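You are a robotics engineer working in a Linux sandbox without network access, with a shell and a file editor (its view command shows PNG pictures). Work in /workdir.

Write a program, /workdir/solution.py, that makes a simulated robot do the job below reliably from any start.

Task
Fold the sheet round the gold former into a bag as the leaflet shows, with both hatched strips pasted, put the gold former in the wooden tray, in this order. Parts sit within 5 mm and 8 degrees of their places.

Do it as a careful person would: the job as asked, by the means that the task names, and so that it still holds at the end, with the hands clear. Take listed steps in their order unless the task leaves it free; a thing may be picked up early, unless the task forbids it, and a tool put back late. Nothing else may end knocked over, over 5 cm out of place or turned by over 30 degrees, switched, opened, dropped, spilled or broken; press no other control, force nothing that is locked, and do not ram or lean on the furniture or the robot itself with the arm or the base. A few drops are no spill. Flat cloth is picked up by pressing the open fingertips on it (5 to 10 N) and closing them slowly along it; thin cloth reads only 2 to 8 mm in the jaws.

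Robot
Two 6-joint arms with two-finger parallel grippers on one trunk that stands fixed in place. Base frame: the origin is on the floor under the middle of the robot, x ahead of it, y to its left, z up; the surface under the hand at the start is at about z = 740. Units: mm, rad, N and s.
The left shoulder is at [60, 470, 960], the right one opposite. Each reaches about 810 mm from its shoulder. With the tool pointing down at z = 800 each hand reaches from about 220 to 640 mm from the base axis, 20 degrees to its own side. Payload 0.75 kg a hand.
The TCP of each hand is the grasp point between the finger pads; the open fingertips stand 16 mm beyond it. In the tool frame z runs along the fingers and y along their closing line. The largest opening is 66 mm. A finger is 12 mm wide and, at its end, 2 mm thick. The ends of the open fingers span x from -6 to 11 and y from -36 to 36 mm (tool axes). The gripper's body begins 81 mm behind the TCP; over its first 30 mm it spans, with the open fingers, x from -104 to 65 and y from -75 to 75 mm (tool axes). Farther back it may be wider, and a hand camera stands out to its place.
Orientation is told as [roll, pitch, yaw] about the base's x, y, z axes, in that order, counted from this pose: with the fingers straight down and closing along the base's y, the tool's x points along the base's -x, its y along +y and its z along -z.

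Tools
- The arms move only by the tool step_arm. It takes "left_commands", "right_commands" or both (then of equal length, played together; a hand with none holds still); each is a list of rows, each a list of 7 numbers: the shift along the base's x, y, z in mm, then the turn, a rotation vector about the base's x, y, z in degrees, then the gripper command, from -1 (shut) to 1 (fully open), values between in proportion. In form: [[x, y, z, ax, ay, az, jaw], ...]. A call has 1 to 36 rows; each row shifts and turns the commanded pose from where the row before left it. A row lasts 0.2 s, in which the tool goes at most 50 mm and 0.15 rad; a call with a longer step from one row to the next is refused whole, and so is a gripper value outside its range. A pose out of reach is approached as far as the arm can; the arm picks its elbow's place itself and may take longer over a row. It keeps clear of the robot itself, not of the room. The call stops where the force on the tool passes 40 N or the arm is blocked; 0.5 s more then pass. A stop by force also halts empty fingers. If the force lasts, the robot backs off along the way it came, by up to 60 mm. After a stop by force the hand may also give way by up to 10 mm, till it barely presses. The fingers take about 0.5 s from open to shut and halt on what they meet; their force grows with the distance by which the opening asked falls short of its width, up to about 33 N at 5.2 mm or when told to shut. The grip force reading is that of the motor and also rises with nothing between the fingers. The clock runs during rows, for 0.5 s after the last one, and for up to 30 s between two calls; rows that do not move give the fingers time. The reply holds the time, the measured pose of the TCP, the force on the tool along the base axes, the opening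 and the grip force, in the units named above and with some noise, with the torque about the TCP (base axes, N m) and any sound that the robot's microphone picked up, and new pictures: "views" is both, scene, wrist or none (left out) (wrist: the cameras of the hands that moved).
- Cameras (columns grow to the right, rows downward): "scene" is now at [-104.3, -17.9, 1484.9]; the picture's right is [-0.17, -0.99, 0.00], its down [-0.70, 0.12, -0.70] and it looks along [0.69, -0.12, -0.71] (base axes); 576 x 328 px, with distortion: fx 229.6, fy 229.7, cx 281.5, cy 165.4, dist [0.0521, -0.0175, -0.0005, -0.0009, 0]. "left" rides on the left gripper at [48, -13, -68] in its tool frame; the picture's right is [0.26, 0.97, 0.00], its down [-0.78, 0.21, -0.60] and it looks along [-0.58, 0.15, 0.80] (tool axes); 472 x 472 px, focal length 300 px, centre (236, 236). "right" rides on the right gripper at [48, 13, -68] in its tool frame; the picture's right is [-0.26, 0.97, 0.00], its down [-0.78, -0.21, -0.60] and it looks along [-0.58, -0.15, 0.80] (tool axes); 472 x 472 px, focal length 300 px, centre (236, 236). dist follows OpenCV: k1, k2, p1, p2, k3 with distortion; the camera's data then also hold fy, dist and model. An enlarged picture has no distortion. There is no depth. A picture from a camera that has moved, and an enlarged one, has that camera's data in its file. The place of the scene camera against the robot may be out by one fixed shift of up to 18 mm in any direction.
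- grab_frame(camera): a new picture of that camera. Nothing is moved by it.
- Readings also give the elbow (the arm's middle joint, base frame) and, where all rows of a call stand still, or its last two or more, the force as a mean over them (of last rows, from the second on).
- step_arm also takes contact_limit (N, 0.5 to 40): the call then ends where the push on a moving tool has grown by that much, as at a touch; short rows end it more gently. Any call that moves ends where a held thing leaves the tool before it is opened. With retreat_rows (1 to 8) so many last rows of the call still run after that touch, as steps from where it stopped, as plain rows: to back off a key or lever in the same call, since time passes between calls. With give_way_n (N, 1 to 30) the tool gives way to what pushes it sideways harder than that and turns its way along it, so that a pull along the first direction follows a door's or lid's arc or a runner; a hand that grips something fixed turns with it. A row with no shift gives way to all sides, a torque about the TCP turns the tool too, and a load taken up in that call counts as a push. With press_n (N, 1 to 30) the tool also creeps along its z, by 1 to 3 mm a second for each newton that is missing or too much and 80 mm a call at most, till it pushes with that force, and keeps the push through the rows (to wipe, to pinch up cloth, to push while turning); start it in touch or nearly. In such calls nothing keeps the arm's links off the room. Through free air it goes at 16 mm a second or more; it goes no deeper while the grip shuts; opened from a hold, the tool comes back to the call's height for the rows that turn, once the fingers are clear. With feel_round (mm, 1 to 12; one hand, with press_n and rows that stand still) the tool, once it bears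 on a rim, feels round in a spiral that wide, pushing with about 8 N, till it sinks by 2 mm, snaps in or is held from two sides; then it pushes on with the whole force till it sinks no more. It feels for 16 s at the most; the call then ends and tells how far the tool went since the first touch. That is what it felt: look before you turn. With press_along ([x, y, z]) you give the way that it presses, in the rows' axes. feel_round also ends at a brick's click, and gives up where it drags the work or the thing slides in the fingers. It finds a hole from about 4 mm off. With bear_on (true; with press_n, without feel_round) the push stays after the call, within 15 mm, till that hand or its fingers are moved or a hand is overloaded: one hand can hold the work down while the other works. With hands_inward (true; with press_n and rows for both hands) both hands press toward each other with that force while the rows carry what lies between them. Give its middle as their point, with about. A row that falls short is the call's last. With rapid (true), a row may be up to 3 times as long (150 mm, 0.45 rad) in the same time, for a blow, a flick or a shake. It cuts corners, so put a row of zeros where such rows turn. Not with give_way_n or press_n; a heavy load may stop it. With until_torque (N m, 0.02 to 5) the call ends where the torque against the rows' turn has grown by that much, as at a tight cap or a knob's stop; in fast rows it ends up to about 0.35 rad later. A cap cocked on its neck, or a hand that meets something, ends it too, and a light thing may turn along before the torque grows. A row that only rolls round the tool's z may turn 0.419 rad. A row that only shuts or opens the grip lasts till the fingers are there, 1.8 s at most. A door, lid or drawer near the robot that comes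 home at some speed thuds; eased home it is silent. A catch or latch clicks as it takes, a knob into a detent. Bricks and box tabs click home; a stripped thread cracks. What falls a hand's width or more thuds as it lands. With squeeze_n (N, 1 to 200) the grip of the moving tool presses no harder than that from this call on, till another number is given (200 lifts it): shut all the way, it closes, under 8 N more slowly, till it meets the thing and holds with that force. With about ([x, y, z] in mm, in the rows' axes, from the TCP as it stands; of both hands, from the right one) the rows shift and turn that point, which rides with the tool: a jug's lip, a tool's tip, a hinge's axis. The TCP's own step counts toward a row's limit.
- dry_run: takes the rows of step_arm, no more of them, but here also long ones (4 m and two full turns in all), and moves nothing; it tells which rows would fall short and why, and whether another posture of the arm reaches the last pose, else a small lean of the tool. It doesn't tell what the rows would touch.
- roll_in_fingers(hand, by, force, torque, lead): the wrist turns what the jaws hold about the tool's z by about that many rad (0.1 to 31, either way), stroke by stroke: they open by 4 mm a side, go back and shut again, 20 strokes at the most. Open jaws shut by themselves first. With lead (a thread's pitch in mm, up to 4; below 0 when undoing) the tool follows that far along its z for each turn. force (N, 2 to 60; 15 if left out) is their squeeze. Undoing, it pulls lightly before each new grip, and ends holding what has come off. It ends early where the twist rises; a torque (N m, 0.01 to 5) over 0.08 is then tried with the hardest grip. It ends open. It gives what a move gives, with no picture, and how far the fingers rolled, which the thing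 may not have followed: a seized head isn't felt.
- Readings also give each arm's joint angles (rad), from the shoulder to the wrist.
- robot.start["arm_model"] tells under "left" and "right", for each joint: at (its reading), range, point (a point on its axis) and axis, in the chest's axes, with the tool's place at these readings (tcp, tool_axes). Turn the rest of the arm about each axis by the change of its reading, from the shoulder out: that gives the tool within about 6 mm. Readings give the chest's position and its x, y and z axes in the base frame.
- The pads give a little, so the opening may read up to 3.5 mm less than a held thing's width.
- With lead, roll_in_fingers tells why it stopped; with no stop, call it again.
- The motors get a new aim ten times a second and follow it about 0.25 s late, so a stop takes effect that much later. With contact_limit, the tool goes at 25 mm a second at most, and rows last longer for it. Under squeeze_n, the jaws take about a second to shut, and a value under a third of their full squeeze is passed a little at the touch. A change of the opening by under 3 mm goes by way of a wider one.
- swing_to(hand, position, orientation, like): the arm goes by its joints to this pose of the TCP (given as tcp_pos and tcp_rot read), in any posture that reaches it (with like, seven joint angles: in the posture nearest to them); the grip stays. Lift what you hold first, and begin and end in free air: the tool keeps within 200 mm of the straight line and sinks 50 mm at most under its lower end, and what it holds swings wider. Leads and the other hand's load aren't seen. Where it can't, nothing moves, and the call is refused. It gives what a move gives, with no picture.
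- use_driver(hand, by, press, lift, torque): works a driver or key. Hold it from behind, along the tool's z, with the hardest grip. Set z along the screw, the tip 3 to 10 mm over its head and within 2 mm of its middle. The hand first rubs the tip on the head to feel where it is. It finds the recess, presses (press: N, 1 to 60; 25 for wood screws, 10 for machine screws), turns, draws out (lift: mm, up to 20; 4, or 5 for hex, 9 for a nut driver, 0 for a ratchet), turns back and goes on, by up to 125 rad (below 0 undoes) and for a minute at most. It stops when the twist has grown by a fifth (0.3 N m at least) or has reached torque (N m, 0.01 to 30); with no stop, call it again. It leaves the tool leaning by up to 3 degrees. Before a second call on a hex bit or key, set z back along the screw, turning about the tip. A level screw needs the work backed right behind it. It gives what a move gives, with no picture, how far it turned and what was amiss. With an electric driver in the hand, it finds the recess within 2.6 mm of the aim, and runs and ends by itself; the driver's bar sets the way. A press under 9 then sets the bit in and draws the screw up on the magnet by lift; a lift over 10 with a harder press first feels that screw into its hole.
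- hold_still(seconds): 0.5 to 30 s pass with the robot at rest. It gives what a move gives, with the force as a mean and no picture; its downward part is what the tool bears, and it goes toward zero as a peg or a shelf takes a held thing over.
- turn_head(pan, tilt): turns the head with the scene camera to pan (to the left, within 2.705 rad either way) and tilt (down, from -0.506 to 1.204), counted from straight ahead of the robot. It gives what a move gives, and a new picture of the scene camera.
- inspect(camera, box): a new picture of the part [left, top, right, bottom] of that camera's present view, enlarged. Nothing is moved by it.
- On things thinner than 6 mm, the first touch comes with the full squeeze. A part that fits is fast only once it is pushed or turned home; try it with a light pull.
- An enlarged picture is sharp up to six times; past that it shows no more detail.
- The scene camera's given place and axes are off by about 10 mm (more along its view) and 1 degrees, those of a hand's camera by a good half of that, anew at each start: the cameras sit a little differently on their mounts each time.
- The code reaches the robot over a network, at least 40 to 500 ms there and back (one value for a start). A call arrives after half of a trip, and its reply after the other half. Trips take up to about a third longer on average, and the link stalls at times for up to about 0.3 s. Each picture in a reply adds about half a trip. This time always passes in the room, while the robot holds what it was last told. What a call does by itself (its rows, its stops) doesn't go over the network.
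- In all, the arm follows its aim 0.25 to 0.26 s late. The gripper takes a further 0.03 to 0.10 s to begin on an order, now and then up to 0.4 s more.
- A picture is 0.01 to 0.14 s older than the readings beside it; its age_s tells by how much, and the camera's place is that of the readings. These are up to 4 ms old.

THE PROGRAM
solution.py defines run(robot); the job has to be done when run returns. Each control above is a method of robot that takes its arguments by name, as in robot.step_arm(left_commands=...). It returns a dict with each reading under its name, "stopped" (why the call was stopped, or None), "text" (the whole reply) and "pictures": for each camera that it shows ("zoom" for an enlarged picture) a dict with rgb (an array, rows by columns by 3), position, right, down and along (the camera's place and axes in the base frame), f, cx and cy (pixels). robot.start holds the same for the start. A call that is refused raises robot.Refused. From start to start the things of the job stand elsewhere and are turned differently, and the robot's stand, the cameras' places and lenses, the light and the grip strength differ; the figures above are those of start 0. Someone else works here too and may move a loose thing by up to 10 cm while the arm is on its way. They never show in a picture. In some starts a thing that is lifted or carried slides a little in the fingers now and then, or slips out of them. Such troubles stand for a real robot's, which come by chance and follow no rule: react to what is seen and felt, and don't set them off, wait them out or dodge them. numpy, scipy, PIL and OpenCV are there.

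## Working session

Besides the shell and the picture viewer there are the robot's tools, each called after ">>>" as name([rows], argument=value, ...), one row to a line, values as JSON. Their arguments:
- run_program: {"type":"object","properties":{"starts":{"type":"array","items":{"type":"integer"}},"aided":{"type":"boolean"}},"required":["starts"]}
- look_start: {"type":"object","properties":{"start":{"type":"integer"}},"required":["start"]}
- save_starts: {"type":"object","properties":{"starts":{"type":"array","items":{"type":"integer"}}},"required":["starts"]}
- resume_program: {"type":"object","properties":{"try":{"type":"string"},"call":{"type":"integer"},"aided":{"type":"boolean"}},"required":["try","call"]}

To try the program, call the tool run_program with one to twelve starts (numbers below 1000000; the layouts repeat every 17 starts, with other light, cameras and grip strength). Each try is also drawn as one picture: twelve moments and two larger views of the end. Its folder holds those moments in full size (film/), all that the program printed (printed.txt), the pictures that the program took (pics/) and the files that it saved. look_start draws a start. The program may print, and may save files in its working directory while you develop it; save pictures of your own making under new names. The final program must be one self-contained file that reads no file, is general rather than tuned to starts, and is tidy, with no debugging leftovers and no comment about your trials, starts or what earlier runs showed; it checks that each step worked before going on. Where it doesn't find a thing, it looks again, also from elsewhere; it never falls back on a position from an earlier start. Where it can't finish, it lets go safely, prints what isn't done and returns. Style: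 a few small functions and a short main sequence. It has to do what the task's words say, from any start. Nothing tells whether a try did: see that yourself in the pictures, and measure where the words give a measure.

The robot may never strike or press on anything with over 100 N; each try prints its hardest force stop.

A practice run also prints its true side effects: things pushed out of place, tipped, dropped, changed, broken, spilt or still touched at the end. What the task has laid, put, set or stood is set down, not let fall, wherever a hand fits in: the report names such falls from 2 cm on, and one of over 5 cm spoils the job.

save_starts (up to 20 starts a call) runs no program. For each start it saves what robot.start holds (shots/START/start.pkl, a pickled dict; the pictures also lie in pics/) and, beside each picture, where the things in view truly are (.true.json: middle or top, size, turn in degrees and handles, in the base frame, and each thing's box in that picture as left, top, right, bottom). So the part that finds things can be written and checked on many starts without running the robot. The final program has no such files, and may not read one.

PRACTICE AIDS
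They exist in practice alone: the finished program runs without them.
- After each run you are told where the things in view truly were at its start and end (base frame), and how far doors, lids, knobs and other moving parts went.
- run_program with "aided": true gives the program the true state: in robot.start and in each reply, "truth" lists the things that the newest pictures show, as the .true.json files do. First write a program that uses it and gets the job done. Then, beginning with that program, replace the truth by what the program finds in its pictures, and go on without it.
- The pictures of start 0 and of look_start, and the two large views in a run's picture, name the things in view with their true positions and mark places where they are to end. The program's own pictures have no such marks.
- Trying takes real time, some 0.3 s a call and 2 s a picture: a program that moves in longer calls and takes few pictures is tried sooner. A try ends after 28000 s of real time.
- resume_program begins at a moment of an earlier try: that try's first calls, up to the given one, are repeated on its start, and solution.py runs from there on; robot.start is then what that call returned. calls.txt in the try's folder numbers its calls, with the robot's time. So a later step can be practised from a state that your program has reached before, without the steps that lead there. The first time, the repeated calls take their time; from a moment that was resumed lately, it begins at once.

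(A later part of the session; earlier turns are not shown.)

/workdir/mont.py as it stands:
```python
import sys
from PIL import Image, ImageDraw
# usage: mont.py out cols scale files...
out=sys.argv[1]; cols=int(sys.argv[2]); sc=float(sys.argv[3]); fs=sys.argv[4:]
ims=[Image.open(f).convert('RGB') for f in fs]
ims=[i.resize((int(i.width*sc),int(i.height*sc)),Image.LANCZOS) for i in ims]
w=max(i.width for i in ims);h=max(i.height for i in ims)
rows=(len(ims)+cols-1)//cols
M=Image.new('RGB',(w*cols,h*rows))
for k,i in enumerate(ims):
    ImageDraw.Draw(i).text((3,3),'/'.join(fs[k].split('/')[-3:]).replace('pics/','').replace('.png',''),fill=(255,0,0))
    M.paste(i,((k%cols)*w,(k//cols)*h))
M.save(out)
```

```bash
cd /workdir && cat src/bench.py; cat sim.py | head -120
```

```text
# ---------------------------------------------------------------- the robot at its table

PLACE = np.array([10, 10, 0.1])
ALL_YAWS = np.radians(np.arange(-180, 180, 5))


class Bench:
    """Arms, scene camera and what is known of the things on the table."""

    def __init__(self, robot):
        self.robot, self.rig, self.room = robot, Rig(robot), Room()
        self.left, self.right = self.arms = self.rig.left, self.rig.right
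        self.move, self.grip = self.rig.move, self.rig.grip
        self.work = FLAT.copy()
        for arm in self.arms:
            self.rig.set_posture(arm, self.rest(1))
        self.eye = Eye(robot)
        self.survey = self.brace = None

    def at(self, *point):
        """A point given in the sheet's axes."""
        return WORK.place(self.work, point)

    def toward(self, *direction):
        return rz(self.work[YAW]) @ direction

    @staticmethod
    def rest(bend):
        return np.array([0, -0.3, 1.8, 0, 1.3 if bend > 0 else -0.5, 0])

    def gap(self, arm, q):
        """Distance of a hand from everything, the other hand and the level of the work's top included."""
        other = self.right if arm is self.left else self.left
        points = carried(arm.pose(q, TCP), hand_points(OPEN))
        return min(self.room.hand_gap(arm, q, OPEN), points[:, 2].min() - WORK.corners(self.work)[:, 2].max(),
                   cdist(points, carried(other.pose(point=TCP), hand_points(other.jaw))).min() - 15)

    def travel(self, arm, goal, margin=25.0, **options):
        """Takes the arm through free air to a posture, over the things on the table where need be."""
        arm.push = np.zeros(3)
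        if goal[4] * arm.aim[4] < 0:
            self.park(arm)
            self.rig.set_posture(arm, self.rest(goal[4]))
        out, down = self.way_up(arm, arm.aim, margin), self.way_up(arm, goal, margin)[::-1]
        wanted = min(margin, self.gap(arm, out[-1]) - 3, self.gap(arm, down[0]) - 3)
        routes = [[]] + [[raised(arm, out[-1], h), raised(arm, down[0], h)] for h in (1050, 1130, 1240)]
        routes.append([routes[-1][0], self.rest(goal[4]), routes[-1][1]])
        lacks = [max(wanted - min(self.gap(arm, q) for q in swing(out[-1], *route, down[0])), 0) for route in routes]
        if min(lacks): print('   lacks', np.array(lacks), wanted)  # DBG
        if min(lacks) > margin / 2:
            raise Trouble(f'no clear way for the {arm.side} arm')
        return self.rig.play({arm: swing(*out, *routes[np.argmin(lacks)], *down)}, **options)

    def way_up(self, arm, q, margin):
        """Postures that take the hand up from q, edging away from what is near, until it is in the clear."""
        way, (p, r) = [q], arm.pose(q)
        steps = np.array([[0, 0, 20], [8, 0, 20], [0, 8, 20], [-8, 0, 20], [0, -8, 20]])
        while len(way) < 10 and self.gap(arm, way[-1]) < margin + 15:
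            higher = arm.solve(p + steps, r, bend=np.sign(q[4]))
            near = np.flatnonzero(np.abs(higher - way[-1]).max(1) < 1)
            if not len(near):
                break
            k = near[np.minimum(self.room.hand_gap(arm, higher[near], OPEN), 15).argmax()]
            way.append(higher[k])
            p = p + steps[k]
        return way

    def park(self, *arms):
        for arm in arms or self.arms:
            if np.abs(arm.aim - self.rest(arm.aim[4])).max() > 0.1:
                self.travel(arm, self.rest(arm.aim[4]))

    def choose(self, arm, ways, bends=(1, -1)):
        """Room, number and wrist bend of the best of some ways: roomy enough, early in the list, bent as the arm is."""
        options = [(self.room.rate(arm, way, bend)[-1], k, bend) for k, way in enumerate(ways) for bend in bends]
        return max(options, key=lambda o: min(o[0], 15) - o[1] / len(ways) + 1.5 * o[2] * np.sign(arm.aim[4]))

    def approach(self, arm, ways, bends=(1, -1)):
        """Picks one of several ways, takes the hand to its first pose and returns its number."""
        room, k, bend = self.choose(arm, ways, bends)
        if room < -8:
            raise Trouble(f'no room for the {arm.side} hand')
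        arm.jaw = ways[k].jaw
        self.travel(arm, arm.solve(ways[k].places[0], ways[k].turns[0], ways[k].point, bend))
        return k

    def follow(self, arm, way, **options):
        return self.move(arm, *way.poses(), point=way.point, **options)

    def lift(self, arm, *shift):
        """Ends a push and draws the hand away by a shift in the sheet's axes."""
        arm.push, (p, r) = np.zeros(3), arm.pose(arm.aim)
        self.move(arm, (p + self.toward(*shift), r))

    def hand_view(self, arm, on_tool=False):
        """A new picture of a hand's camera, placed in the base frame or in the tool's axes."""
        view = View(self.robot.grab_frame(camera=arm.side)['pictures'][arm.side])
        view.pos, view.axes = arm.camera(None if on_tool else arm.q, arm.errors)
        return view

    def lookouts(self, state):
        """Views of a thing's last place and of the whole table by the scene camera, then by each hand that is free."""
        if state[X] > 0:
            yield self.eye.look(frame(state)[0], 700), None
        for width in (1350, 900):
            yield self.eye.look(np.array([410, 90, TABLE]), width), None
        for arm in self.arms:
            for turn in (0.3, 0.9) if arm.jaw or arm.width < 10 else ():
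                self.travel(arm, np.array([turn, 0, 1.45, 0, 2, 0]))
                view = self.hand_view(arm)
                self.park(arm)
                yield view, arm

    def search(self, name, model, state, yaws=ALL_YAWS, width=560, rough=None):
        """Finds a thing anywhere on the table, by a rough model first if one is given. Returns the fit."""
        spread = np.r_[PLACE * [1, 1, len(yaws) > 1], np.zeros(len(state) - 3)]
        for view, arm in self.lookouts(state):
            score, guess = locate(view, rough or model, yaws)
            print('   search', name, round(score, 2), guess[:3] * [1, 1, 57.3], end='')  # DBG
            if score > 0.35:
                guess = np.r_[guess, state[3:]]
                close = self.eye.look(frame(guess)[0] + 30 * Z, width)
                for v in (close, view) if arm else (close,):
                    fit = Fit(v, model, guess, spread).refine((16, 8), (COLOUR,)).refine((10, 5, 3))
                    print(' fit', round(fit.share, 2), fit.count, fit.state[:3] * [1, 1, 57.3]); show(fit, name)  # DBG
                    if fit.share > 0.35:
                        return fit
        raise Trouble(f'the {name} is not to be seen')

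    def find_holder(self):
        self.room.holder = self.search('holder', HOLDER, self.room.holder, [0], 400).state

    def find_tray(self):
        self.room.tray = self.search('tray', TRAY, self.room.tray, ALL_YAWS[18:54]).state

    def find_work(self):
        fit = self.search('sheet', WORK, self.work, rough=wrapped_former() if self.work[R_BACK] > 1 else FORMER)
        self.work = fit.state
        return fit

    def confirm(self, model, state, within=5):
        """Makes sure, with the hands on the spot, that a thing still lies where it was found."""
        view = self.eye.look(model.corners(state).mean(0), 560)
        fit = Fit(view, model, state, np.r_[0.06 * within * PLACE, np.zeros(len(state) - 3)]).refine((within, 3))
        print('   confirm', round(fit.share, 2), fit.count, (fit.state - state)[:3] * [1, 1, 57.3])  # DBG
        if fit.share < 0.35 or np.abs(model.corners(fit.state) - model.corners(state)).max() > within:
            show(fit, 'moved')  # DBG
            raise Trouble('a thing is not where it was expected')
        return fit

    def hands_in(self, view):
        """The part of a view that the hands may cover."""
        return np.any([silhouette(view, carried(a.pose(point=TCP), hand_points(a.width))) for a in self.arms], 0)

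    def confirm_tray(self):
        """Its edges alone would not tell of a shift along its length, so no table may show where it should be."""
        view = self.confirm(TRAY, self.room.tray, within=12).view
        inside = cv2.erode(paint(view, TRAY, self.room.tray), np.ones((7, 7))) == WOOD
        bare = (view.yellow < 0.13) & (view.light > -0.2) & ~self.hands_in(view)
        print('   tray bare', bare[inside].mean())  # DBG
        if bare[inside].mean() > 0.08:
            raise Trouble('the tray has been moved')

    def viewpoints(self, arm, count):
        """Postures, as unlike as can be, from which the hand camera sees the work."""
        target, dice = self.at(0, 0, 35), np.random.default_rng(0)
        aside, tilt, roll, far = dice.uniform([-50, 0, -95, 190], [50, 60, 95, 320], (500, 4)).T
        r = hand(arm.bearing(target) + aside, tilt, roll)
        q = arm.solve(target - r @ arm.mount[1] @ unit([0, -0.3, 1]) * far[:, None], r, arm.mount[0], 1)
        options = np.array([o for o in q[leeway(q) > 0.15] if self.gap(arm, o) > 45])
        if not len(options):
            return []
        chosen = [options.mean(0)]
        for _ in range(count):
            apart = np.linalg.norm((options[:, None] - chosen) * [2, 2, 2, 1, 1.5, 0.7], axis=2).min(1)
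            chosen.append(options[apart.argmax()])
        return sorted(chosen[1:], key=lambda o: o[3] - 0.5 * o[5])

    def calibrate(self, arm, count):
        """Shows the flat work to the scene camera and then, from so many postures, to a hand's camera."""
        view = self.find_work().view
        self.survey.new_station(self.work, 5 * PLACE)
        self.survey.add(self.eye, None, sight_work(view, self.work, 0.02, 15))
        pictures, good, arm.jaw = [], 0, OPEN
        for q in self.viewpoints(arm, count):
            pictures.append(self.travel(arm, q, margin=42, views='wrist')['pictures'][arm.side])
            view = View(pictures[-1])
            view.pos, view.axes = arm.camera(arm.q, arm.errors)
            self.work[:3] = self.survey.station
            fit = sight_work(view, self.work, 0.06, 10, arm.pose()[0])
            print(round(fit.share, 2), fit.x[-3:], end=' ')  # DBG
            if fit.share > 0.6:
                self.survey.add(arm, arm.q, fit)
                good += 1
        self.park(arm)
        if good < 0.6 * count:
            raise Trouble(f'the {arm.side} camera does not make out the sheet')
        fit = sight_fingers(arm, pictures)
        print('fingers', round(fit.share, 2))  # DBG
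        if fit.share > 0.6:
            self.survey.add(arm, None, fit)
        self.work[:3] = self.survey.station
        self.confirm(WORK, self.work)
# kinematic dry run of the whole job with stubbed senses: sim.py seeds...
import time,sys,json,glob
for f in 'base arm vision survey room bench push bottle tube end main dbg'.split(): exec(compile(''.join(l if '# DBG' not in l else '\n' for l in open(f'src/{f}.py')),f'src/{f}.py','exec'))
src=open('plan1.py').read(); exec(src[src.index('def layout'):src.index('def sim(')])
print=builtins.print
class Fk: start={}; Refused=KeyError
b0=restore(Fk(),'runs/059_start28/k009.pkl')
def one(s):
    rng=np.random.default_rng(s); b=setup(s%17,rng); log=[]; n=rng.normal
    b.room.holder=np.r_[b.room.holder[:2]+n(size=2)*3,0]; b.room.tray+=n(size=3)*[3,3,.01]; b.work[:3]+=n(size=3)*[3,3,.01]
    rig=b.rig=Rig.__new__(Rig); rig.left,rig.right=b.arms; b.move,b.grip=rig.move,None; worst=[99,'']; calls=[0]
    for a,a0 in zip(b.arms,b0.arms): a.mount=a0.mount; a.width=66; a.force=np.zeros(3); a.push=np.zeros(3)
    def play(paths,**k):
        calls[0]+=max(map(len,paths.values()))+6
        for a,p in paths.items():
            g=b.room.hand_gap(a,np.array(p),max(a.jaw,a.width if a.jaw==0 and a.held else 0)).min()
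            if g<worst[0] and not (a is b.left and any(f.name in('take','put_back','fly','lift') for f in traceback.extract_stack())): worst[:]=g,a.side+':'+'/'.join(f.name for f in traceback.extract_stack()[2:-1])
            a.q=a.aim=p[-1]
        d=cdist(*[carried(a.pose(point=TCP),hand_points(a.jaw)) for a in b.arms]).min()
        if d<5: log.append(f'HANDS{d:.0f}')
    def grip(a,o): a.jaw=o; a.held=o==0; a.width=o or 28; return a.width
    def setp(a,q): a.q=a.aim=q
    for a in b.arms: a.held=False
    rig.play=play; b.grip=grip; rig.set_posture=setp
    b.robot=type('R',(),{'hold_still':lambda *a,**k:None,'Refused':KeyError})()
    def fw(): b.work[:3]+=n(size=3)*[2.5,2.5,.025]; return type('F',(),{'model':WORK})
    b.find_work=fw; b.brace=None; b.confirm_tray=b.find_tray=b.find_holder=lambda:None; b.confirm=lambda m,s,**k:type('F',(),{'state':s}); b.hand_view=lambda *a,**k:type("V",(),{"on_level":lambda p,z:p,"project":lambda p:p,"gold":np.ones(3,bool),"wood":np.ones(3,bool)})
    b.search=lambda *a,**k:type('F',(),{'state':a[2][:3].copy()+n(size=3)*[2,2,.02]})
    ax1=rot(n(size=3)*[.01,.04,.01])@unit(Bottle.NOZZLE); c1=Bottle.NOZZLE-101*unit(Bottle.NOZZLE)+n(size=3)*[3,1,3]; b.room.seat=np.zeros(3)
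    G=globals(); G['sight_band']=lambda v,ax:(np.r_[b.room.holder[:2],857],ax) if ax[2]==-1 else (c1,ax1)
    G['headroom']=lambda b,a,blk,**k:a.pose(point=TCP)[0][2]-774; bc=G.setdefault('bc0',best_carry)
    def bc2(*a):
        r=bc(*a)
        if len(a[2])>1 and 'm' not in ''.join(log): log.append(f'm{r[0]:.1f}')
        return r
    G['best_carry']=bc2
    G['paint']=lambda *a:np.ones(3)
    G['bare_spots']=lambda *a:[]; m=iter([83,83,-77]); G['find_mouth']=lambda *a:next(m)
    G['Fit']=type('F',(),{'__init__':lambda *a:None,'refine':lambda s,*a:s,'scan':lambda s,k,v:v[-1],'share':1})
    sh=G.setdefault('shove0',shove)
    def sh2(bench,push,count): log.append('p'); sh(bench,push,count)
    G['shove']=sh2
    try:
        for prepare,steps in STAGES[1:]:
            if prepare is not Bench.find_tray: prepare(b)
            log.append(str((b.work[:3]*[1,1,57.3]).round().astype(int)))
            for f in steps.values(): f(b)
            let_go(b)
        res='ok'
    except Trouble as e: res='FAIL '+str(e)+' '+'/'.join(f.name for f in traceback.extract_tb(e.__traceback__)[1:])
    print(s,s%17,res,''.join(log),f'gap {worst[0]:.0f} {worst[1] if worst[0]<3 else ""} {calls[0]/5:.0f}s',flush=True)
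for s in map(int,sys.argv[1:]): one(s)
```

```bash
cd /workdir && ls runs/085_start226/pics | grep png | tail -62 | tr '\n' ' '; python mont.py m.png 3 0.6 runs/085_start226/pics/{374,375,383,386,407,408}_zoom.png; tail -55 runs/085_start226/calls.txt | head -3; wc -l runs/085_start226/calls.txt
```

```text
270_left.png 271_zoom.png 273_left.png 276_left.png 278_left.png 279_zoom.png 281_left.png 283_left.png 286_left.png 288_left.png 290_left.png 292_left.png 294_left.png 308_left.png 310_zoom.png 358_zoom.png 363_zoom.png 364_zoom.png 365_zoom.png 366_zoom.png 368_zoom.png 371_zoom.png 373_zoom.png 375_zoom.png 377_zoom.png 379_zoom.png 382_zoom.png 384_zoom.png 386_zoom.png 388_zoom.png 389_zoom.png 397_zoom.png 398_zoom.png 399_zoom.png 400_zoom.png 403_zoom.png 406_zoom.png 408_zoom.png 410_zoom.png 412_zoom.png 414_zoom.png 416_zoom.png 418_zoom.png 420_zoom.png 422_zoom.png 423_zoom.png 432_zoom.png 433_zoom.png 434_zoom.png 435_zoom.png 437_zoom.png 440_zoom.png 442_zoom.png 444_zoom.png 446_zoom.png 448_zoom.png 450_zoom.png 452_zoom.png 454_zoom.png 456_zoom.png 458_zoom.png 462_zoom.png 360 876.6 s inspect
361 878.8 s step_arm
362 879.0 s inspect
414 runs/085_start226/calls.txtTraceback (most recent call last):
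  File "/workdir/mont.py", line 5, in <module>
    ims=[Image.open(f).convert('RGB') for f in fs]
         ~~~~~~~~~~^^^
    fp = builtins.open(filename, "rb")
FileNotFoundError: [Errno 2] No such file or directory: 'runs/085_start226/pics/374_zoom.png'
```

View /workdir/m.png

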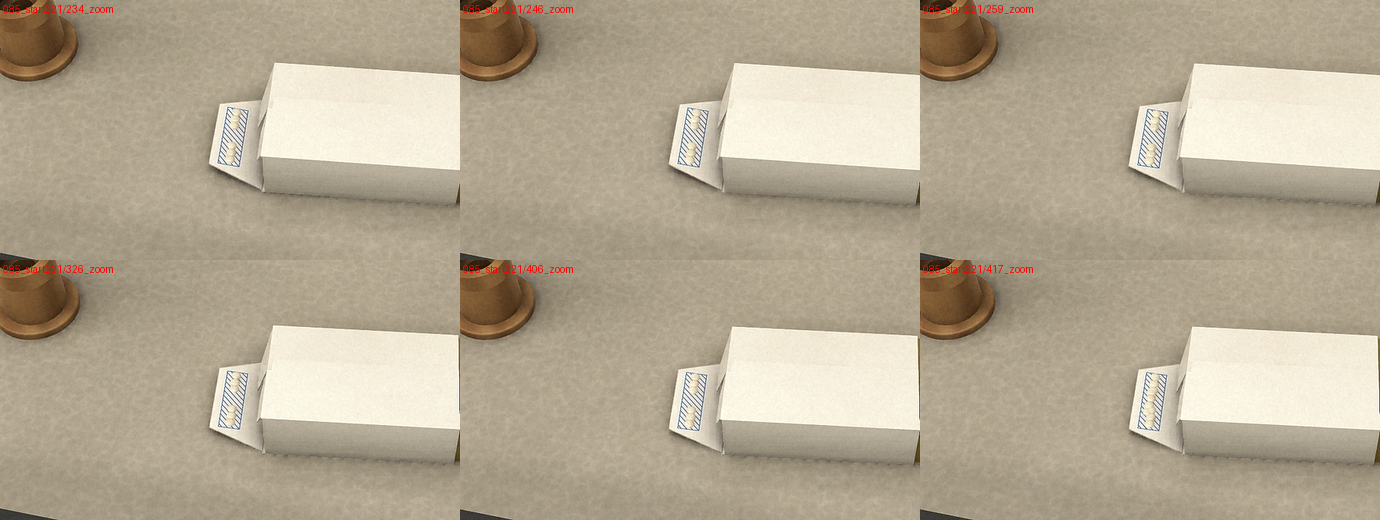

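```bash
cd /workdir && ls runs/085_start221/pics | grep png | awk -F_ '$1>417' | tr '\n' ' '; python mont.py m.png 3 0.6 runs/085_start226/pics/{388,389,397,400,422,423}_zoom.png
```

```text
418_left.png 420_left.png 424_left.png 426_left.png 428_left.png 430_left.png 432_left.png 446_left.png 448_zoom.png 492_zoom.png 498_zoom.png 499_zoom.png 500_zoom.png 501_zoom.png 503_zoom.png 507_zoom.png 509_zoom.png 511_zoom.png 513_zoom.png 515_zoom.png 517_zoom.png 519_zoom.png 521_zoom.png 522_zoom.png 526_zoom.png 
```

View /workdir/m.png

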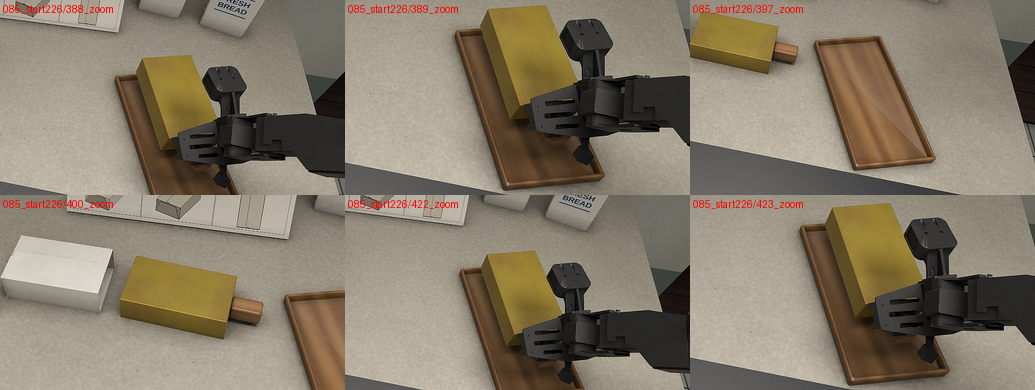

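```bash
cd /workdir && cat lib.py; cat src/vision.py; cat src/survey.py | head -80
```

```text
import time,sys,json,glob
for f in 'base arm vision survey room bench push bottle tube end main dbg'.split(): exec(open(f'/workdir/src/{f}.py').read())
class Fk: start={}; Refused=0
def pic(p):
    p=p.replace('.png',''); d=json.load(open(p+'.json')); d['rgb']=cv2.imread(p+'.png')[...,::-1].copy(); return d
def load(p,b=None,bend=1):
    if p.endswith('npz'):
        d=dict(np.load(p)); v=View(d); v.state=d['state']; return v
    v=View(pic(p))
    if b is None: return v
    if 'zoom' in p: v.pos,v.axes=b.eye.camera(None,b.eye.errors); return v
    A=b.left if 'left' in p else b.right; r=v.axes@A.mount[1].T; q=inverse(A.side,v.pos-r@A.mount[0],r,bend); v.pos,v.axes=A.camera(q,A.errors); return v
def masks(v):
    o=v.rgb.copy(); o[v.gold]=255,255,0; o[v.wood]=255,0,0; o[v.dark]=0,0,120; return o


# ---------------------------------------------------------------- pictures

class View:
    """An undistorted picture with its camera's place and the colour measures that the fits use."""

    def __init__(self, picture):
        self.rgb = np.asarray(picture['rgb'])
        self.pos = np.array(picture['position'], float)
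        axes = np.array([picture['right'], picture['down'], picture['along']], float).T
        self.axes = rot(rotvec(axes))
        self.f, self.centre = float(picture['f']), np.array([picture['cx'], picture['cy']]) - 0.5
        im = cv2.GaussianBlur(self.rgb.astype(np.float32), (0, 0), 0.8)
        top, low = im.max(2), im.min(2)
        pale = (top - low < 0.35 * top) & (top > 0.45 * np.percentile(top, 95))
        white = np.median(im[pale], axis=0) if pale.sum() > 200 else np.full(3, 150.0)
        r, g, b = np.moveaxis(im / white.astype(np.float32), 2, 0)
        self.light = np.log((r + g + b) / 3 + 0.25)
        self.yellow = ((r + g) / 2 - b) / ((r + g) / 2 + 0.08)
        self.tint = (r + g) / 2 - b
        self.hue = (r - g) / np.maximum(r - b, 0.02)
        self.blue = b - r > 0.35 * (b + 0.08)
        self.dark = (np.maximum(r, b) < 0.42) & (self.yellow < 0.25)
        self.gold = (self.yellow > 0.33) & (self.hue < 0.38)
        self.wood = (self.yellow > 0.17) & (self.hue > 0.44) & (self.hue < 0.8) & ~self.dark

    def project(self, points, pos=None, axes=None):
        d = (np.asarray(points) - (self.pos if pos is None else pos)) @ (self.axes if axes is None else axes)
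        return self.centre + self.f * d[..., :2] / np.maximum(d[..., 2:], 1.0)

    def ray(self, pixel):
        d = (np.asarray(pixel, float) - self.centre) / self.f
        return np.concatenate([d, np.ones(d.shape[:-1] + (1,))], -1) @ self.axes.T

    def on_level(self, pixel, z):
        d = self.ray(pixel)
        return self.pos + d * (z - self.pos[2]) / d[..., 2:]

    def inside(self, pixel, margin=2):
        h, w = self.light.shape
        return ((pixel > margin) & (pixel < [w - 1 - margin, h - 1 - margin])).all(-1)

    def sample(self, image, pixel):
        pixel = np.atleast_2d(np.asarray(pixel, np.float32))
        grid = np.clip(pixel.reshape(pixel.shape[0], -1, 2), -9, 9999)
        out = cv2.remap(image.astype(np.float32), grid, None, cv2.INTER_LINEAR, borderMode=cv2.BORDER_REPLICATE)
        return out.reshape(pixel.shape[:-1])


WHITE, GOLD, WOOD = range(3)
COLOUR, PAPER, LINE, FOLD = range(4)  # kinds of edges


def find_edges(view, pixel, normal, kind, reach):
    """For each model point, up to three offsets along its normal at which the picture has an edge of its kind."""
    steps = np.arange(-reach - 4, reach + 5)
    grid = pixel[:, None] + steps[None, :, None] * normal[:, None]
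    light, tint = view.sample(view.light, grid), view.sample(view.tint, grid)
    blocked = (view.sample(view.dark, grid) > 0.5) | ~view.inside(grid, 0)

    def at(a, k):
        return a[:, 4 + k:a.shape[1] - 4 + k]
    dims = (at(light, -1) - at(light, 1) + at(light, -2) - at(light, 2)) / 2
    pales = (at(tint, -1) - at(tint, 1) + at(tint, -2) - at(tint, 2)) / 2
    ridge = np.minimum(at(light, -2) + at(light, -3), at(light, 2) + at(light, 3)) / 2 - at(light, 0)
    score = np.choose(kind[:, None], [pales / 0.07, np.maximum(dims - pales, -0.6 * dims) / 0.035,
                                      ridge / 0.025, np.abs(dims) / 0.04])
    covered = np.any([at(blocked, k) for k in range(-4, 5)], 0)
    peak = (score[:, 1:-1] > score[:, :-2]) & (score[:, 1:-1] >= score[:, 2:]) & ~covered[:, 1:-1]
    height = np.where(peak, score[:, 1:-1], 0)
    best = np.argsort(-height, 1)[:, :3]
    a, b, c = (np.take_along_axis(score, best + k, 1) for k in range(3))
    offset = best + 1 - reach + np.clip(0.5 * (a - c) / np.minimum(a - 2 * b + c, -1e-6), -0.5, 0.5)
    height = np.take_along_axis(height, best, 1)
    offset[(height < 1) | (height < 0.4 * height[:, :1])] = np.nan
    return offset, ~covered[:, reach]


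def hidden(points, eye, polygons):
    """Which points lie behind one of the flat convex polygons, seen from the eye."""
    ray = points - eye
    length = np.linalg.norm(ray, axis=1)
    out = np.zeros(len(points), bool)
    for p in polygons:
        n = np.cross(p[1] - p[0], p[2] - p[1])
        t = ((p[0] - eye) @ n) / (ray @ n + 1e-9)
        inward = np.cross(n, np.roll(p, -1, 0) - p)
        within = ((eye + t[:, None] * ray) @ inward.T > (p * inward).sum(1)).all(1)
        out |= within & (t > 0) & ((1 - t) * length > 0.6)
    return out


def fill(image, pixels, value):
    return cv2.fillConvexPoly(image, cv2.convexHull(np.round(pixels).astype(np.int32)), value)


def silhouette(view, body):
    return fill(np.zeros(view.light.shape, np.uint8), view.project(body), 1) > 0


def paint(view, model, state, *camera):
    """The colours that a model would show in a view."""
    image = np.zeros(view.light.shape, np.uint8)
    for body, colour in model.layers(model.corners(state), view.pos):
        fill(image, view.project(body, *camera), colour)
    return image


class Fit:
    """Lays a wire model on the edges of one picture.

    The unknowns are the model's state and six numbers that correct the camera (turn about a pivot, shift).
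    spread is their prior standard deviation; a zero keeps one fixed.
    """

    def __init__(self, view, model, state, spread, turn=0.0, shift=0.0, pivot=None):
        self.view, self.model = view, model
        self.prior = np.r_[state, np.zeros(6)]
        self.x = self.prior.copy()
        self.spread = np.r_[np.broadcast_to(spread, len(state)), [turn] * 3, [shift] * 3]
        self.free = np.flatnonzero(self.spread)
        self.pivot = view.pos if pivot is None else pivot
        self.share, self.count = 0.0, 0
        self.information = np.zeros((len(self.x), len(self.x)))

    @property
    def state(self):
        return self.x[:-6].copy()

    def camera(self, x=None):
        x = self.x if x is None else x
        r = rot(x[-6:-3])
        return self.pivot + r @ (self.view.pos - self.pivot) + x[-3:], r @ self.view.axes

    def samples(self, kinds):
        """Points along the visible edges, as weights on the model's corners, with pixel, outward normal and kind."""
        view, (pos, axes) = self.view, self.camera()
        corners = self.model.corners(self.state)
        weights, ahead, middle, kind = [], [], [], []
        for i, j, k, inner in self.model.edges(corners, pos):
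            if k in kinds:
                size = view.f / max(np.linalg.norm((corners[i] + corners[j]) / 2 - pos), 80)
                n = int(np.clip(np.linalg.norm(corners[j] - corners[i]) * size / 6, 1, 40))
                w = np.zeros((n, len(corners)))
                w[:, j] = (np.arange(n) + 0.7) / (n + 0.4)
                w[:, i] = 1 - w[:, j]
                weights.append(w)
                ahead += [unit(corners[j] - corners[i])] * n
                middle += [inner] * n
                kind += [k] * n
        weights = np.vstack(weights)
        points = weights @ corners
        pixel = view.project(points, pos, axes)
        normal = (view.project(points + ahead, pos, axes) - pixel)[:, ::-1] * [1, -1]
        normal /= np.linalg.norm(normal, axis=1, keepdims=True) + 1e-9
        inward = view.project(0.98 * points + 0.02 * np.array(middle), pos, axes) - pixel
        normal *= np.where((normal * inward).sum(1) > 0, -1, 1)[:, None]
        seen = view.inside(pixel) & ((points - pos) @ axes[:, 2] > 25)
        seen &= ~hidden(points, pos, self.model.faces(corners))
        return weights[seen], pixel[seen], normal[seen], np.array(kind)[seen]

    def centre_on(self, mask, bodies, reach):
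        """Shifts the camera so that the image of these convex bodies covers the mask best."""
        view, (pos, axes) = self.view, self.camera()
        shape = np.zeros(np.array(mask.shape) // 4 + 2 * (reach // 4), np.float32)
        for body in bodies:
            fill(shape, view.project(body, pos, axes) / 4 + reach // 4, 1.0)
        votes = np.where(mask, 1, np.where(view.dark, 0, -1)).astype(np.float32)
        votes = cv2.resize(votes, (mask.shape[1] // 4, mask.shape[0] // 4), interpolation=cv2.INTER_AREA)
        score = cv2.matchTemplate(shape, votes, cv2.TM_CCORR)
        offsets = np.abs(np.arange(len(score)) - reach // 4)
        best = cv2.minMaxLoc(score - 0.2 * (offsets + offsets[:, None]))[3]
        shift = 4 * (np.array(best) - reach // 4)
        depth = (np.vstack(bodies).mean(0) - pos) @ axes[:, 2]
        self.x[-3:] += axes[:, :2] @ shift * depth / view.f
        return self

    def refine(self, reaches, kinds=(COLOUR, PAPER, LINE, FOLD)):
        for reach in reaches:
            weights, pixel, normal, kind = self.samples(kinds)
            if len(pixel) < 6:
                self.share, self.count = 0.0, 0
                break
            offsets, clear = find_edges(self.view, pixel, normal, kind, reach)

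            def moved(x):
                now = self.view.project(weights @ self.model.corners(x[:-6]), *self.camera(x))
                return ((now - pixel) * normal).sum(1)
            steps = np.diag(self.spread)[self.free]
            slope = np.array([moved(self.x + 0.01 * s) * 100 for s in steps]).reshape(len(steps), len(pixel)).T
            pull = (self.prior - self.x)[self.free] / self.spread[self.free]
            d = np.zeros(len(steps))
            for scale in np.geomspace(reach, max(1.0, reach / 5), 6):
                miss = np.nan_to_num(offsets - (slope @ d)[:, None], nan=1e3)
                miss = miss[np.arange(len(miss)), np.abs(miss).argmin(1)]
                w = 1 / (1 + (miss / scale) ** 2) ** 2 / (4 + scale ** 2)
                normal_matrix = slope.T @ (slope * w[:, None])
                d += np.linalg.solve(normal_matrix + np.eye(len(d)), slope.T @ (w * miss) + pull - d)
            self.x += d @ steps
            self.count = int((np.abs(miss) < self.model.SLACK).sum())
            self.share = self.count / max(clear.sum(), 1)
            self.information[np.ix_(self.free, self.free)] = normal_matrix / np.outer(*[self.spread[self.free]] * 2)
        return self

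    def scan(self, k, values):
        """The value of one unknown at which the edges that it moves and the gold that it hides fit best."""
        view, support = self.view, []
        votes = np.where(view.dark, 0, np.clip((view.yellow - 0.25) / 0.15, -1, 1))
        for value in values:
            self.x[k] = value
            moving = (self.model.corners(self.state + (np.arange(len(self.state)) == k))
                      != self.model.corners(self.state)).any(1)
            weights, pixel, normal, kind = self.samples((PAPER,))
            offsets, clear = find_edges(view, pixel, normal, kind, 5)
            hit = np.exp(-0.5 * (np.nan_to_num(offsets, nan=9) / 2) ** 2).max(1)
            gold = paint(view, self.model, self.state, *self.camera()) == GOLD
            support.append((hit - 0.4)[(weights @ moving > 0.25) & clear].sum() + votes[gold].sum() / 40)
        self.x[k] = self.prior[k] = values[np.argmax(support)]
        print('   scan', k, (support - max(support)).round().astype(int))  # DBG
        return self.x[k]


# ---------------------------------------------------------------- the sheet and the former

# State of the work: the sheet's place, the former's place on it, and the nine crease angles.
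(X, Y, YAW, FORMER_U, FORMER_V, FORMER_YAW, L_SIDE, L_BACK, L_TUCK, L_POINT,
 R_SIDE, R_BACK, R_TUCK, R_POINT, BOTTOM) = range(15)
FLAT = np.r_[np.zeros(6), np.radians([11.4, 6.4, 0, 0, 11.4, 6.4, 0, 0, 20])]
BOX_FACES = [(0, 1, 3, 2), (4, 6, 7, 5), (0, 4, 5, 1), (2, 3, 7, 6), (0, 2, 6, 4), (1, 5, 7, 3)]


def box(us, vs, zs):
    return np.array([[u, v, z] for u in us for v in vs for z in zs], float)


def outline(corners, faces, eye):
    """The edges of a convex body that border its image."""
    sides = set()
    for face in faces:
        p = corners[list(face)]
        if np.cross(p[1] - p[0], p[2] - p[1]) @ (eye - p[0]) > 0:
            sides ^= {tuple(sorted(e)) for e in zip(face, face[1:] + face[:1])}
    return sides


BLOCK, HANDLE = box((-77.3, 92.7), (-49, 49), (1, 49)), box((92.7, 144.7), (-14, 14), (11, 39))


def back_to_front(parts, eye):
    return sorted(parts, key=lambda part: -np.linalg.norm(part[0].mean(0) - eye))


class Work:
    """Wire model of sheet and former. Sheet axes: u toward the handle, v to its left, z up from the table."""
    SLACK = 1.5  # pixels by which an edge may miss and still count

    @staticmethod
    def place(state, points):
        return np.asarray(points, float) @ rz(state[YAW]).T + [state[X], state[Y], TABLE]

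    @staticmethod
    def wing(state, sign):
        """Root, outward direction and inner normal of the side flap and of the back flap on one side."""
        k = L_SIDE if sign > 0 else R_SIDE
        root, out = np.array([0, sign * 50.0, 0.5]), []
        for angle in (state[k], state[k] + state[k + 1]):
            along = np.array([0, sign * np.cos(angle), np.sin(angle)])
            out.append((root, along, np.array([0, -sign * np.sin(angle), np.cos(angle)])))
            root = root + along * (50.0 if sign > 0 else 51.3)
        return out

    @staticmethod
    def bottom(state, a, v=0.0):
        return np.array([-81.4 - a * np.cos(state[BOTTOM]), v, 0.5 + a * np.sin(state[BOTTOM])])

    def corners(self, state):
        former = np.vstack([BLOCK, HANDLE]) @ rz(state[FORMER_YAW]).T + [state[FORMER_U], state[FORMER_V], 0]
        p = [[-81.4, -50, 0.5], [81.5, -50, 0.5], [81.5, 50, 0.5], [-81.4, 50, 0.5]]
        p += [self.bottom(state, a, v) for a, v in ((0, 49), (48, 32), (48, -32), (0, -49))]
        for sign, k in ((1, L_TUCK), (-1, R_TUCK)):
            (r1, a1, n1), (r2, a2, n2) = self.wing(state, sign)
            p += [r1 - 78.6 * U, r2 - 78.6 * U, r2 + 81.5 * U, r1 + 81.5 * U]
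            p += [r2 - 77 * U, r2 + 61.3 * a2 - 77 * U, r2 + 61.3 * a2 + 81.5 * U, r2 + 81.5 * U]
            d = 30 * (n1 * np.sin(state[k]) - U * np.cos(state[k])) - 78.6 * U
            p += [r1 + 1.5 * a1 - 78.6 * U, r1 + 13 * a1 + d, r2 - 13 * a1 + d, r2 - 1.5 * a1 - 78.6 * U]
            d = 34 * (n2 * np.sin(state[k + 1]) - U * np.cos(state[k + 1])) - 80 * U
            p += [r2 + a2 - 80 * U, r2 + 18.5 * a2 + d, r2 + 48.5 * a2 + d, r2 + 49 * a2 - 80 * U]
        p += [r2 + b * a2 + a * U + 0.5 * n2 for a, b in ((-70.5, 42.5), (-70.5, 58.8), (76, 58.8), (76, 42.5))]
        p += [self.bottom(state, a, v) + 0.5 * Z for a, v in ((22.3, 30.2), (40.3, 30.2), (40.3, -30.2), (22.3, -30.2))]
        return self.place(state, np.vstack([former, p]))

    def faces(self, corners):
        solids = [corners[k + np.array(f)] for k in (0, 8) for f in BOX_FACES]
        return solids + list(corners[16:56].reshape(-1, 4, 3))

    @staticmethod
    def panels(corners, eye):
        """Middle and inner normal of each panel, and how squarely its inner side faces the eye."""
        panels = corners[16:].reshape(-1, 4, 3)
        middle = panels.mean(1)
        normal = np.cross(panels[:, 1] - panels[:, 0], panels[:, 2] - panels[:, 1])
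        normal *= (np.array([1, 1, -1, -1, -1, -1, 1, 1, 1, 1, 1, 1]) / np.linalg.norm(normal, axis=1))[:, None]
        return middle, normal, ((eye - middle) * normal).sum(1) / np.linalg.norm(eye - middle, axis=1)

    def layers(self, corners, eye):
        """The convex parts with their colours, from back to front."""
        outer = corners[16:].reshape(-1, 4, 3)[self.panels(corners, eye)[2] < 0]
        return back_to_front([(corners[:8], GOLD), (corners[8:16], WOOD)], eye) + [(panel, WHITE) for panel in outer]

    def edges(self, corners, eye):
        out = [(i, j, COLOUR, corners[:8].mean(0)) for i, j in outline(corners, BOX_FACES, eye)]
        middle, normal, facing = self.panels(corners, eye)
        for k, cut in enumerate(((), (0, 1, 2)) + ((2,), (1, 2), (0, 1, 2), (0, 1, 2)) * 2):
            out += [(16 + 4 * k + e, 17 + 4 * k + e, PAPER, middle[k]) for e in cut]
        for k, parent in ((1, 0), (3, 2), (4, 2), (5, 3), (7, 6), (8, 6), (9, 7)):
            if facing[k] * facing[parent] < 0:
                kind = PAPER
            else:
                kind = LINE if normal[k] @ normal[parent] > 0.9 else FOLD
            out.append((16 + 4 * k, 19 + 4 * k, kind, middle[k]))
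        for k in (10, 11):
            if facing[k] > 0.3:
                out += [(16 + 4 * k + e, 16 + 4 * k + (e + 1) % 4, LINE, middle[k]) for e in range(4)]
        return out


WORK = Work()


class Solids:
    """Wire model of a thing made of convex bodies (points, faces, colour), to be found by the colour of the first.

    Its state is x, y and yaw; level is the height of its origin.
    """
    SLACK = 2.2

    def __init__(self, *bodies, level=TABLE):
        self.points = np.vstack([body[0] for body in bodies])
        self.level, self.bodies, self.colour, first = level, [], bodies[0][2], 0
        for points, faces, colour in bodies:
            faces = [tuple(first + k for k in face) for face in faces]
            self.bodies.append((slice(first, first + len(points)), faces, colour))
            first += len(points)

    def corners(self, state):
        return self.points @ rz(state[2]).T + [state[0], state[1], self.level]

    def faces(self, corners):
        return [corners[list(f)] for _, faces, colour in self.bodies if colour != self.colour for f in faces]

    def layers(self, corners, eye):
        return back_to_front([(corners[part], colour) for part, _, colour in self.bodies], eye)

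    def edges(self, corners, eye):
        return [(i, j, COLOUR, corners[part].mean(0)) for part, faces, colour in self.bodies if colour == self.colour
                for i, j in outline(corners, faces, eye)]


def cylinder(radius, low, high, colour, n=24):
    a = 2 * np.pi * np.arange(n) / n
    points = np.array([[radius * np.cos(t), radius * np.sin(t), z] for z in (low, high) for t in a])
    walls = [(k, (k + 1) % n, n + (k + 1) % n, n + k) for k in range(n)]
    return points, walls + [tuple(range(n - 1, -1, -1)), tuple(range(n, 2 * n))], colour


def wrapped_former(mouth=81.5):
    """The former, covered by paper up to the mouth."""
    return Solids((box((mouth, 92.7), (-49, 49), (1, 49)), BOX_FACES, GOLD), (HANDLE, BOX_FACES, WOOD),
                  (box((-80, mouth), (-50, 50), (0, 50)), BOX_FACES, WHITE))


FINGER = np.array([[x[k], y[k], (-30, 16.1)[k]] for x in ((-18, -1.9), (17.6, 8.2))
                   for y in ((37.7, 33.4), (55, 35.2)) for k in (0, 1)])
FINGERS = Solids((FINGER, BOX_FACES, None), (FINGER[[2, 3, 0, 1, 6, 7, 4, 5]] * [1, -1, 1], BOX_FACES, None), level=0)
FORMER = Solids((BLOCK, BOX_FACES, GOLD), (HANDLE, BOX_FACES, WOOD))
TRAY = Solids((box((-144, 144), (-74, 74), (0, 20)), BOX_FACES, WOOD))
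HOLDER = Solids(cylinder(40, 0, 7, WOOD), cylinder(29, 7, 74, WOOD), cylinder(19, 74, 144, WHITE))


# ---------------------------------------------------------------- finding things, and tying cameras and arms together

class Eye:
    """The scene camera, turned to the table once. It gives enlarged pictures round a place."""

    def __init__(self, robot):
        self.robot = robot
        self.picture = robot.turn_head(pan=0.2, tilt=0.9)['pictures']['scene']
        self.whole = View(self.picture)
        self.errors = np.zeros(6)

    def camera(self, _, errors):
        return self.whole.pos + errors[3:], rot(errors[:3]) @ self.whole.axes

    def look(self, place, width):
        whole, (pos, axes) = self.whole, self.camera(None, self.errors)
        n = (whole.project(place, pos, axes) - whole.centre) / whole.f
        k1, k2 = self.picture.get('dist', (0, 0))[:2]
        size = np.array(whole.light.shape[::-1])
        half = size / 2 * np.clip(width * whole.f / ((place - pos) @ axes[:, 2]) / size[0], 1 / 6, 1)
        middle = np.clip(whole.centre + whole.f * n * (1 + k1 * (n @ n) + k2 * (n @ n) ** 2), half, size - half)
        reply = self.robot.inspect(camera='scene', box=[int(k) for k in np.r_[middle - half, middle + half]])
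        view = View(reply['pictures']['zoom'])
        view.pos, view.axes = pos, axes
        return view


def locate(view, model, yaws):
    """How well (0 to 1) the image of a model on the table can cover a patch of its colour, and where."""
    mask = (view.gold if model.colour == GOLD else view.wood).astype(np.uint8)
    mask = cv2.morphologyEx(cv2.morphologyEx(mask, cv2.MORPH_OPEN, np.ones((2, 2))), cv2.MORPH_CLOSE, np.ones((3, 3)))
    count, labels, stats, middles = cv2.connectedComponentsWithStats(mask)
    best = 0.0, np.zeros(3)
    for k in range(1, count):
        target = view.on_level(middles[k], TABLE + 25)[:2]
        if stats[k, cv2.CC_STAT_AREA] < 80 or not (190 < target[0] < 720 and -520 < target[1] < 700):
            continue
        patch = labels == k
        for yaw in yaws:
            trial = np.r_[target, yaw]
            for _ in range(2):
                m = cv2.moments((paint(view, model, trial) == model.colour).astype(np.uint8))
                if m['m00']:
                    trial[:2] += target - view.on_level(np.array([m['m10'], m['m01']]) / m['m00'], TABLE + 25)[:2]
            image = paint(view, model, trial)
            right = np.where(image == model.colour, patch, (image == WOOD) & view.wood)
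            score = np.count_nonzero(right) / np.count_nonzero(patch | (image != WHITE))
            if score > best[0]:
                best = score, trial
    return best


class Survey:
    """Finds the errors of arms and cameras from sightings of the work, which lies still at each of its stations."""
    ARM = np.r_[0.03, 0.03, 0.03, 0.045, 0.05, 0.08, 0.0015, [0.008] * 3, [7.0] * 3]
    EYE = np.r_[[0.015] * 3, [12.0] * 3]
    NOISE = np.r_[[0.0015] * 3, [0.3] * 3]

    def __init__(self, rig, eye):
        self.parts = {rig.left: np.arange(13), rig.right: np.arange(13, 26), eye: np.arange(26, 32)}
        self.spread = np.r_[self.ARM, self.ARM, self.EYE]
        self.prior, self.x = np.zeros(32), np.zeros(32)
        self.sightings = []
        self.solve()

    @property
    def station(self):
        return self.x[-3:].copy()

    def new_station(self, state, spread):
        self.prior, self.x = np.r_[self.prior, state[:3]], np.r_[self.x, state[:3]]
        self.spread = np.r_[self.spread, spread]

    def add(self, carrier, q, fit):
        """Takes in a fit of the work, or of the fingers, that had only the camera free."""
        doubt = np.linalg.inv(fit.information[-6:, -6:] + 1e-6 * np.eye(6)) + np.diag(self.NOISE ** 2)
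        weight = np.linalg.cholesky(np.linalg.inv(doubt)).T
        used = np.r_[self.parts[carrier], np.arange(-3, 0) + len(self.x)]
```

```bash
cd /workdir && python mont.py m.png 3 0.8 runs/085_start221/pics/{448,492,498,500,501,526}_zoom.png
```

```text
(no output)
```

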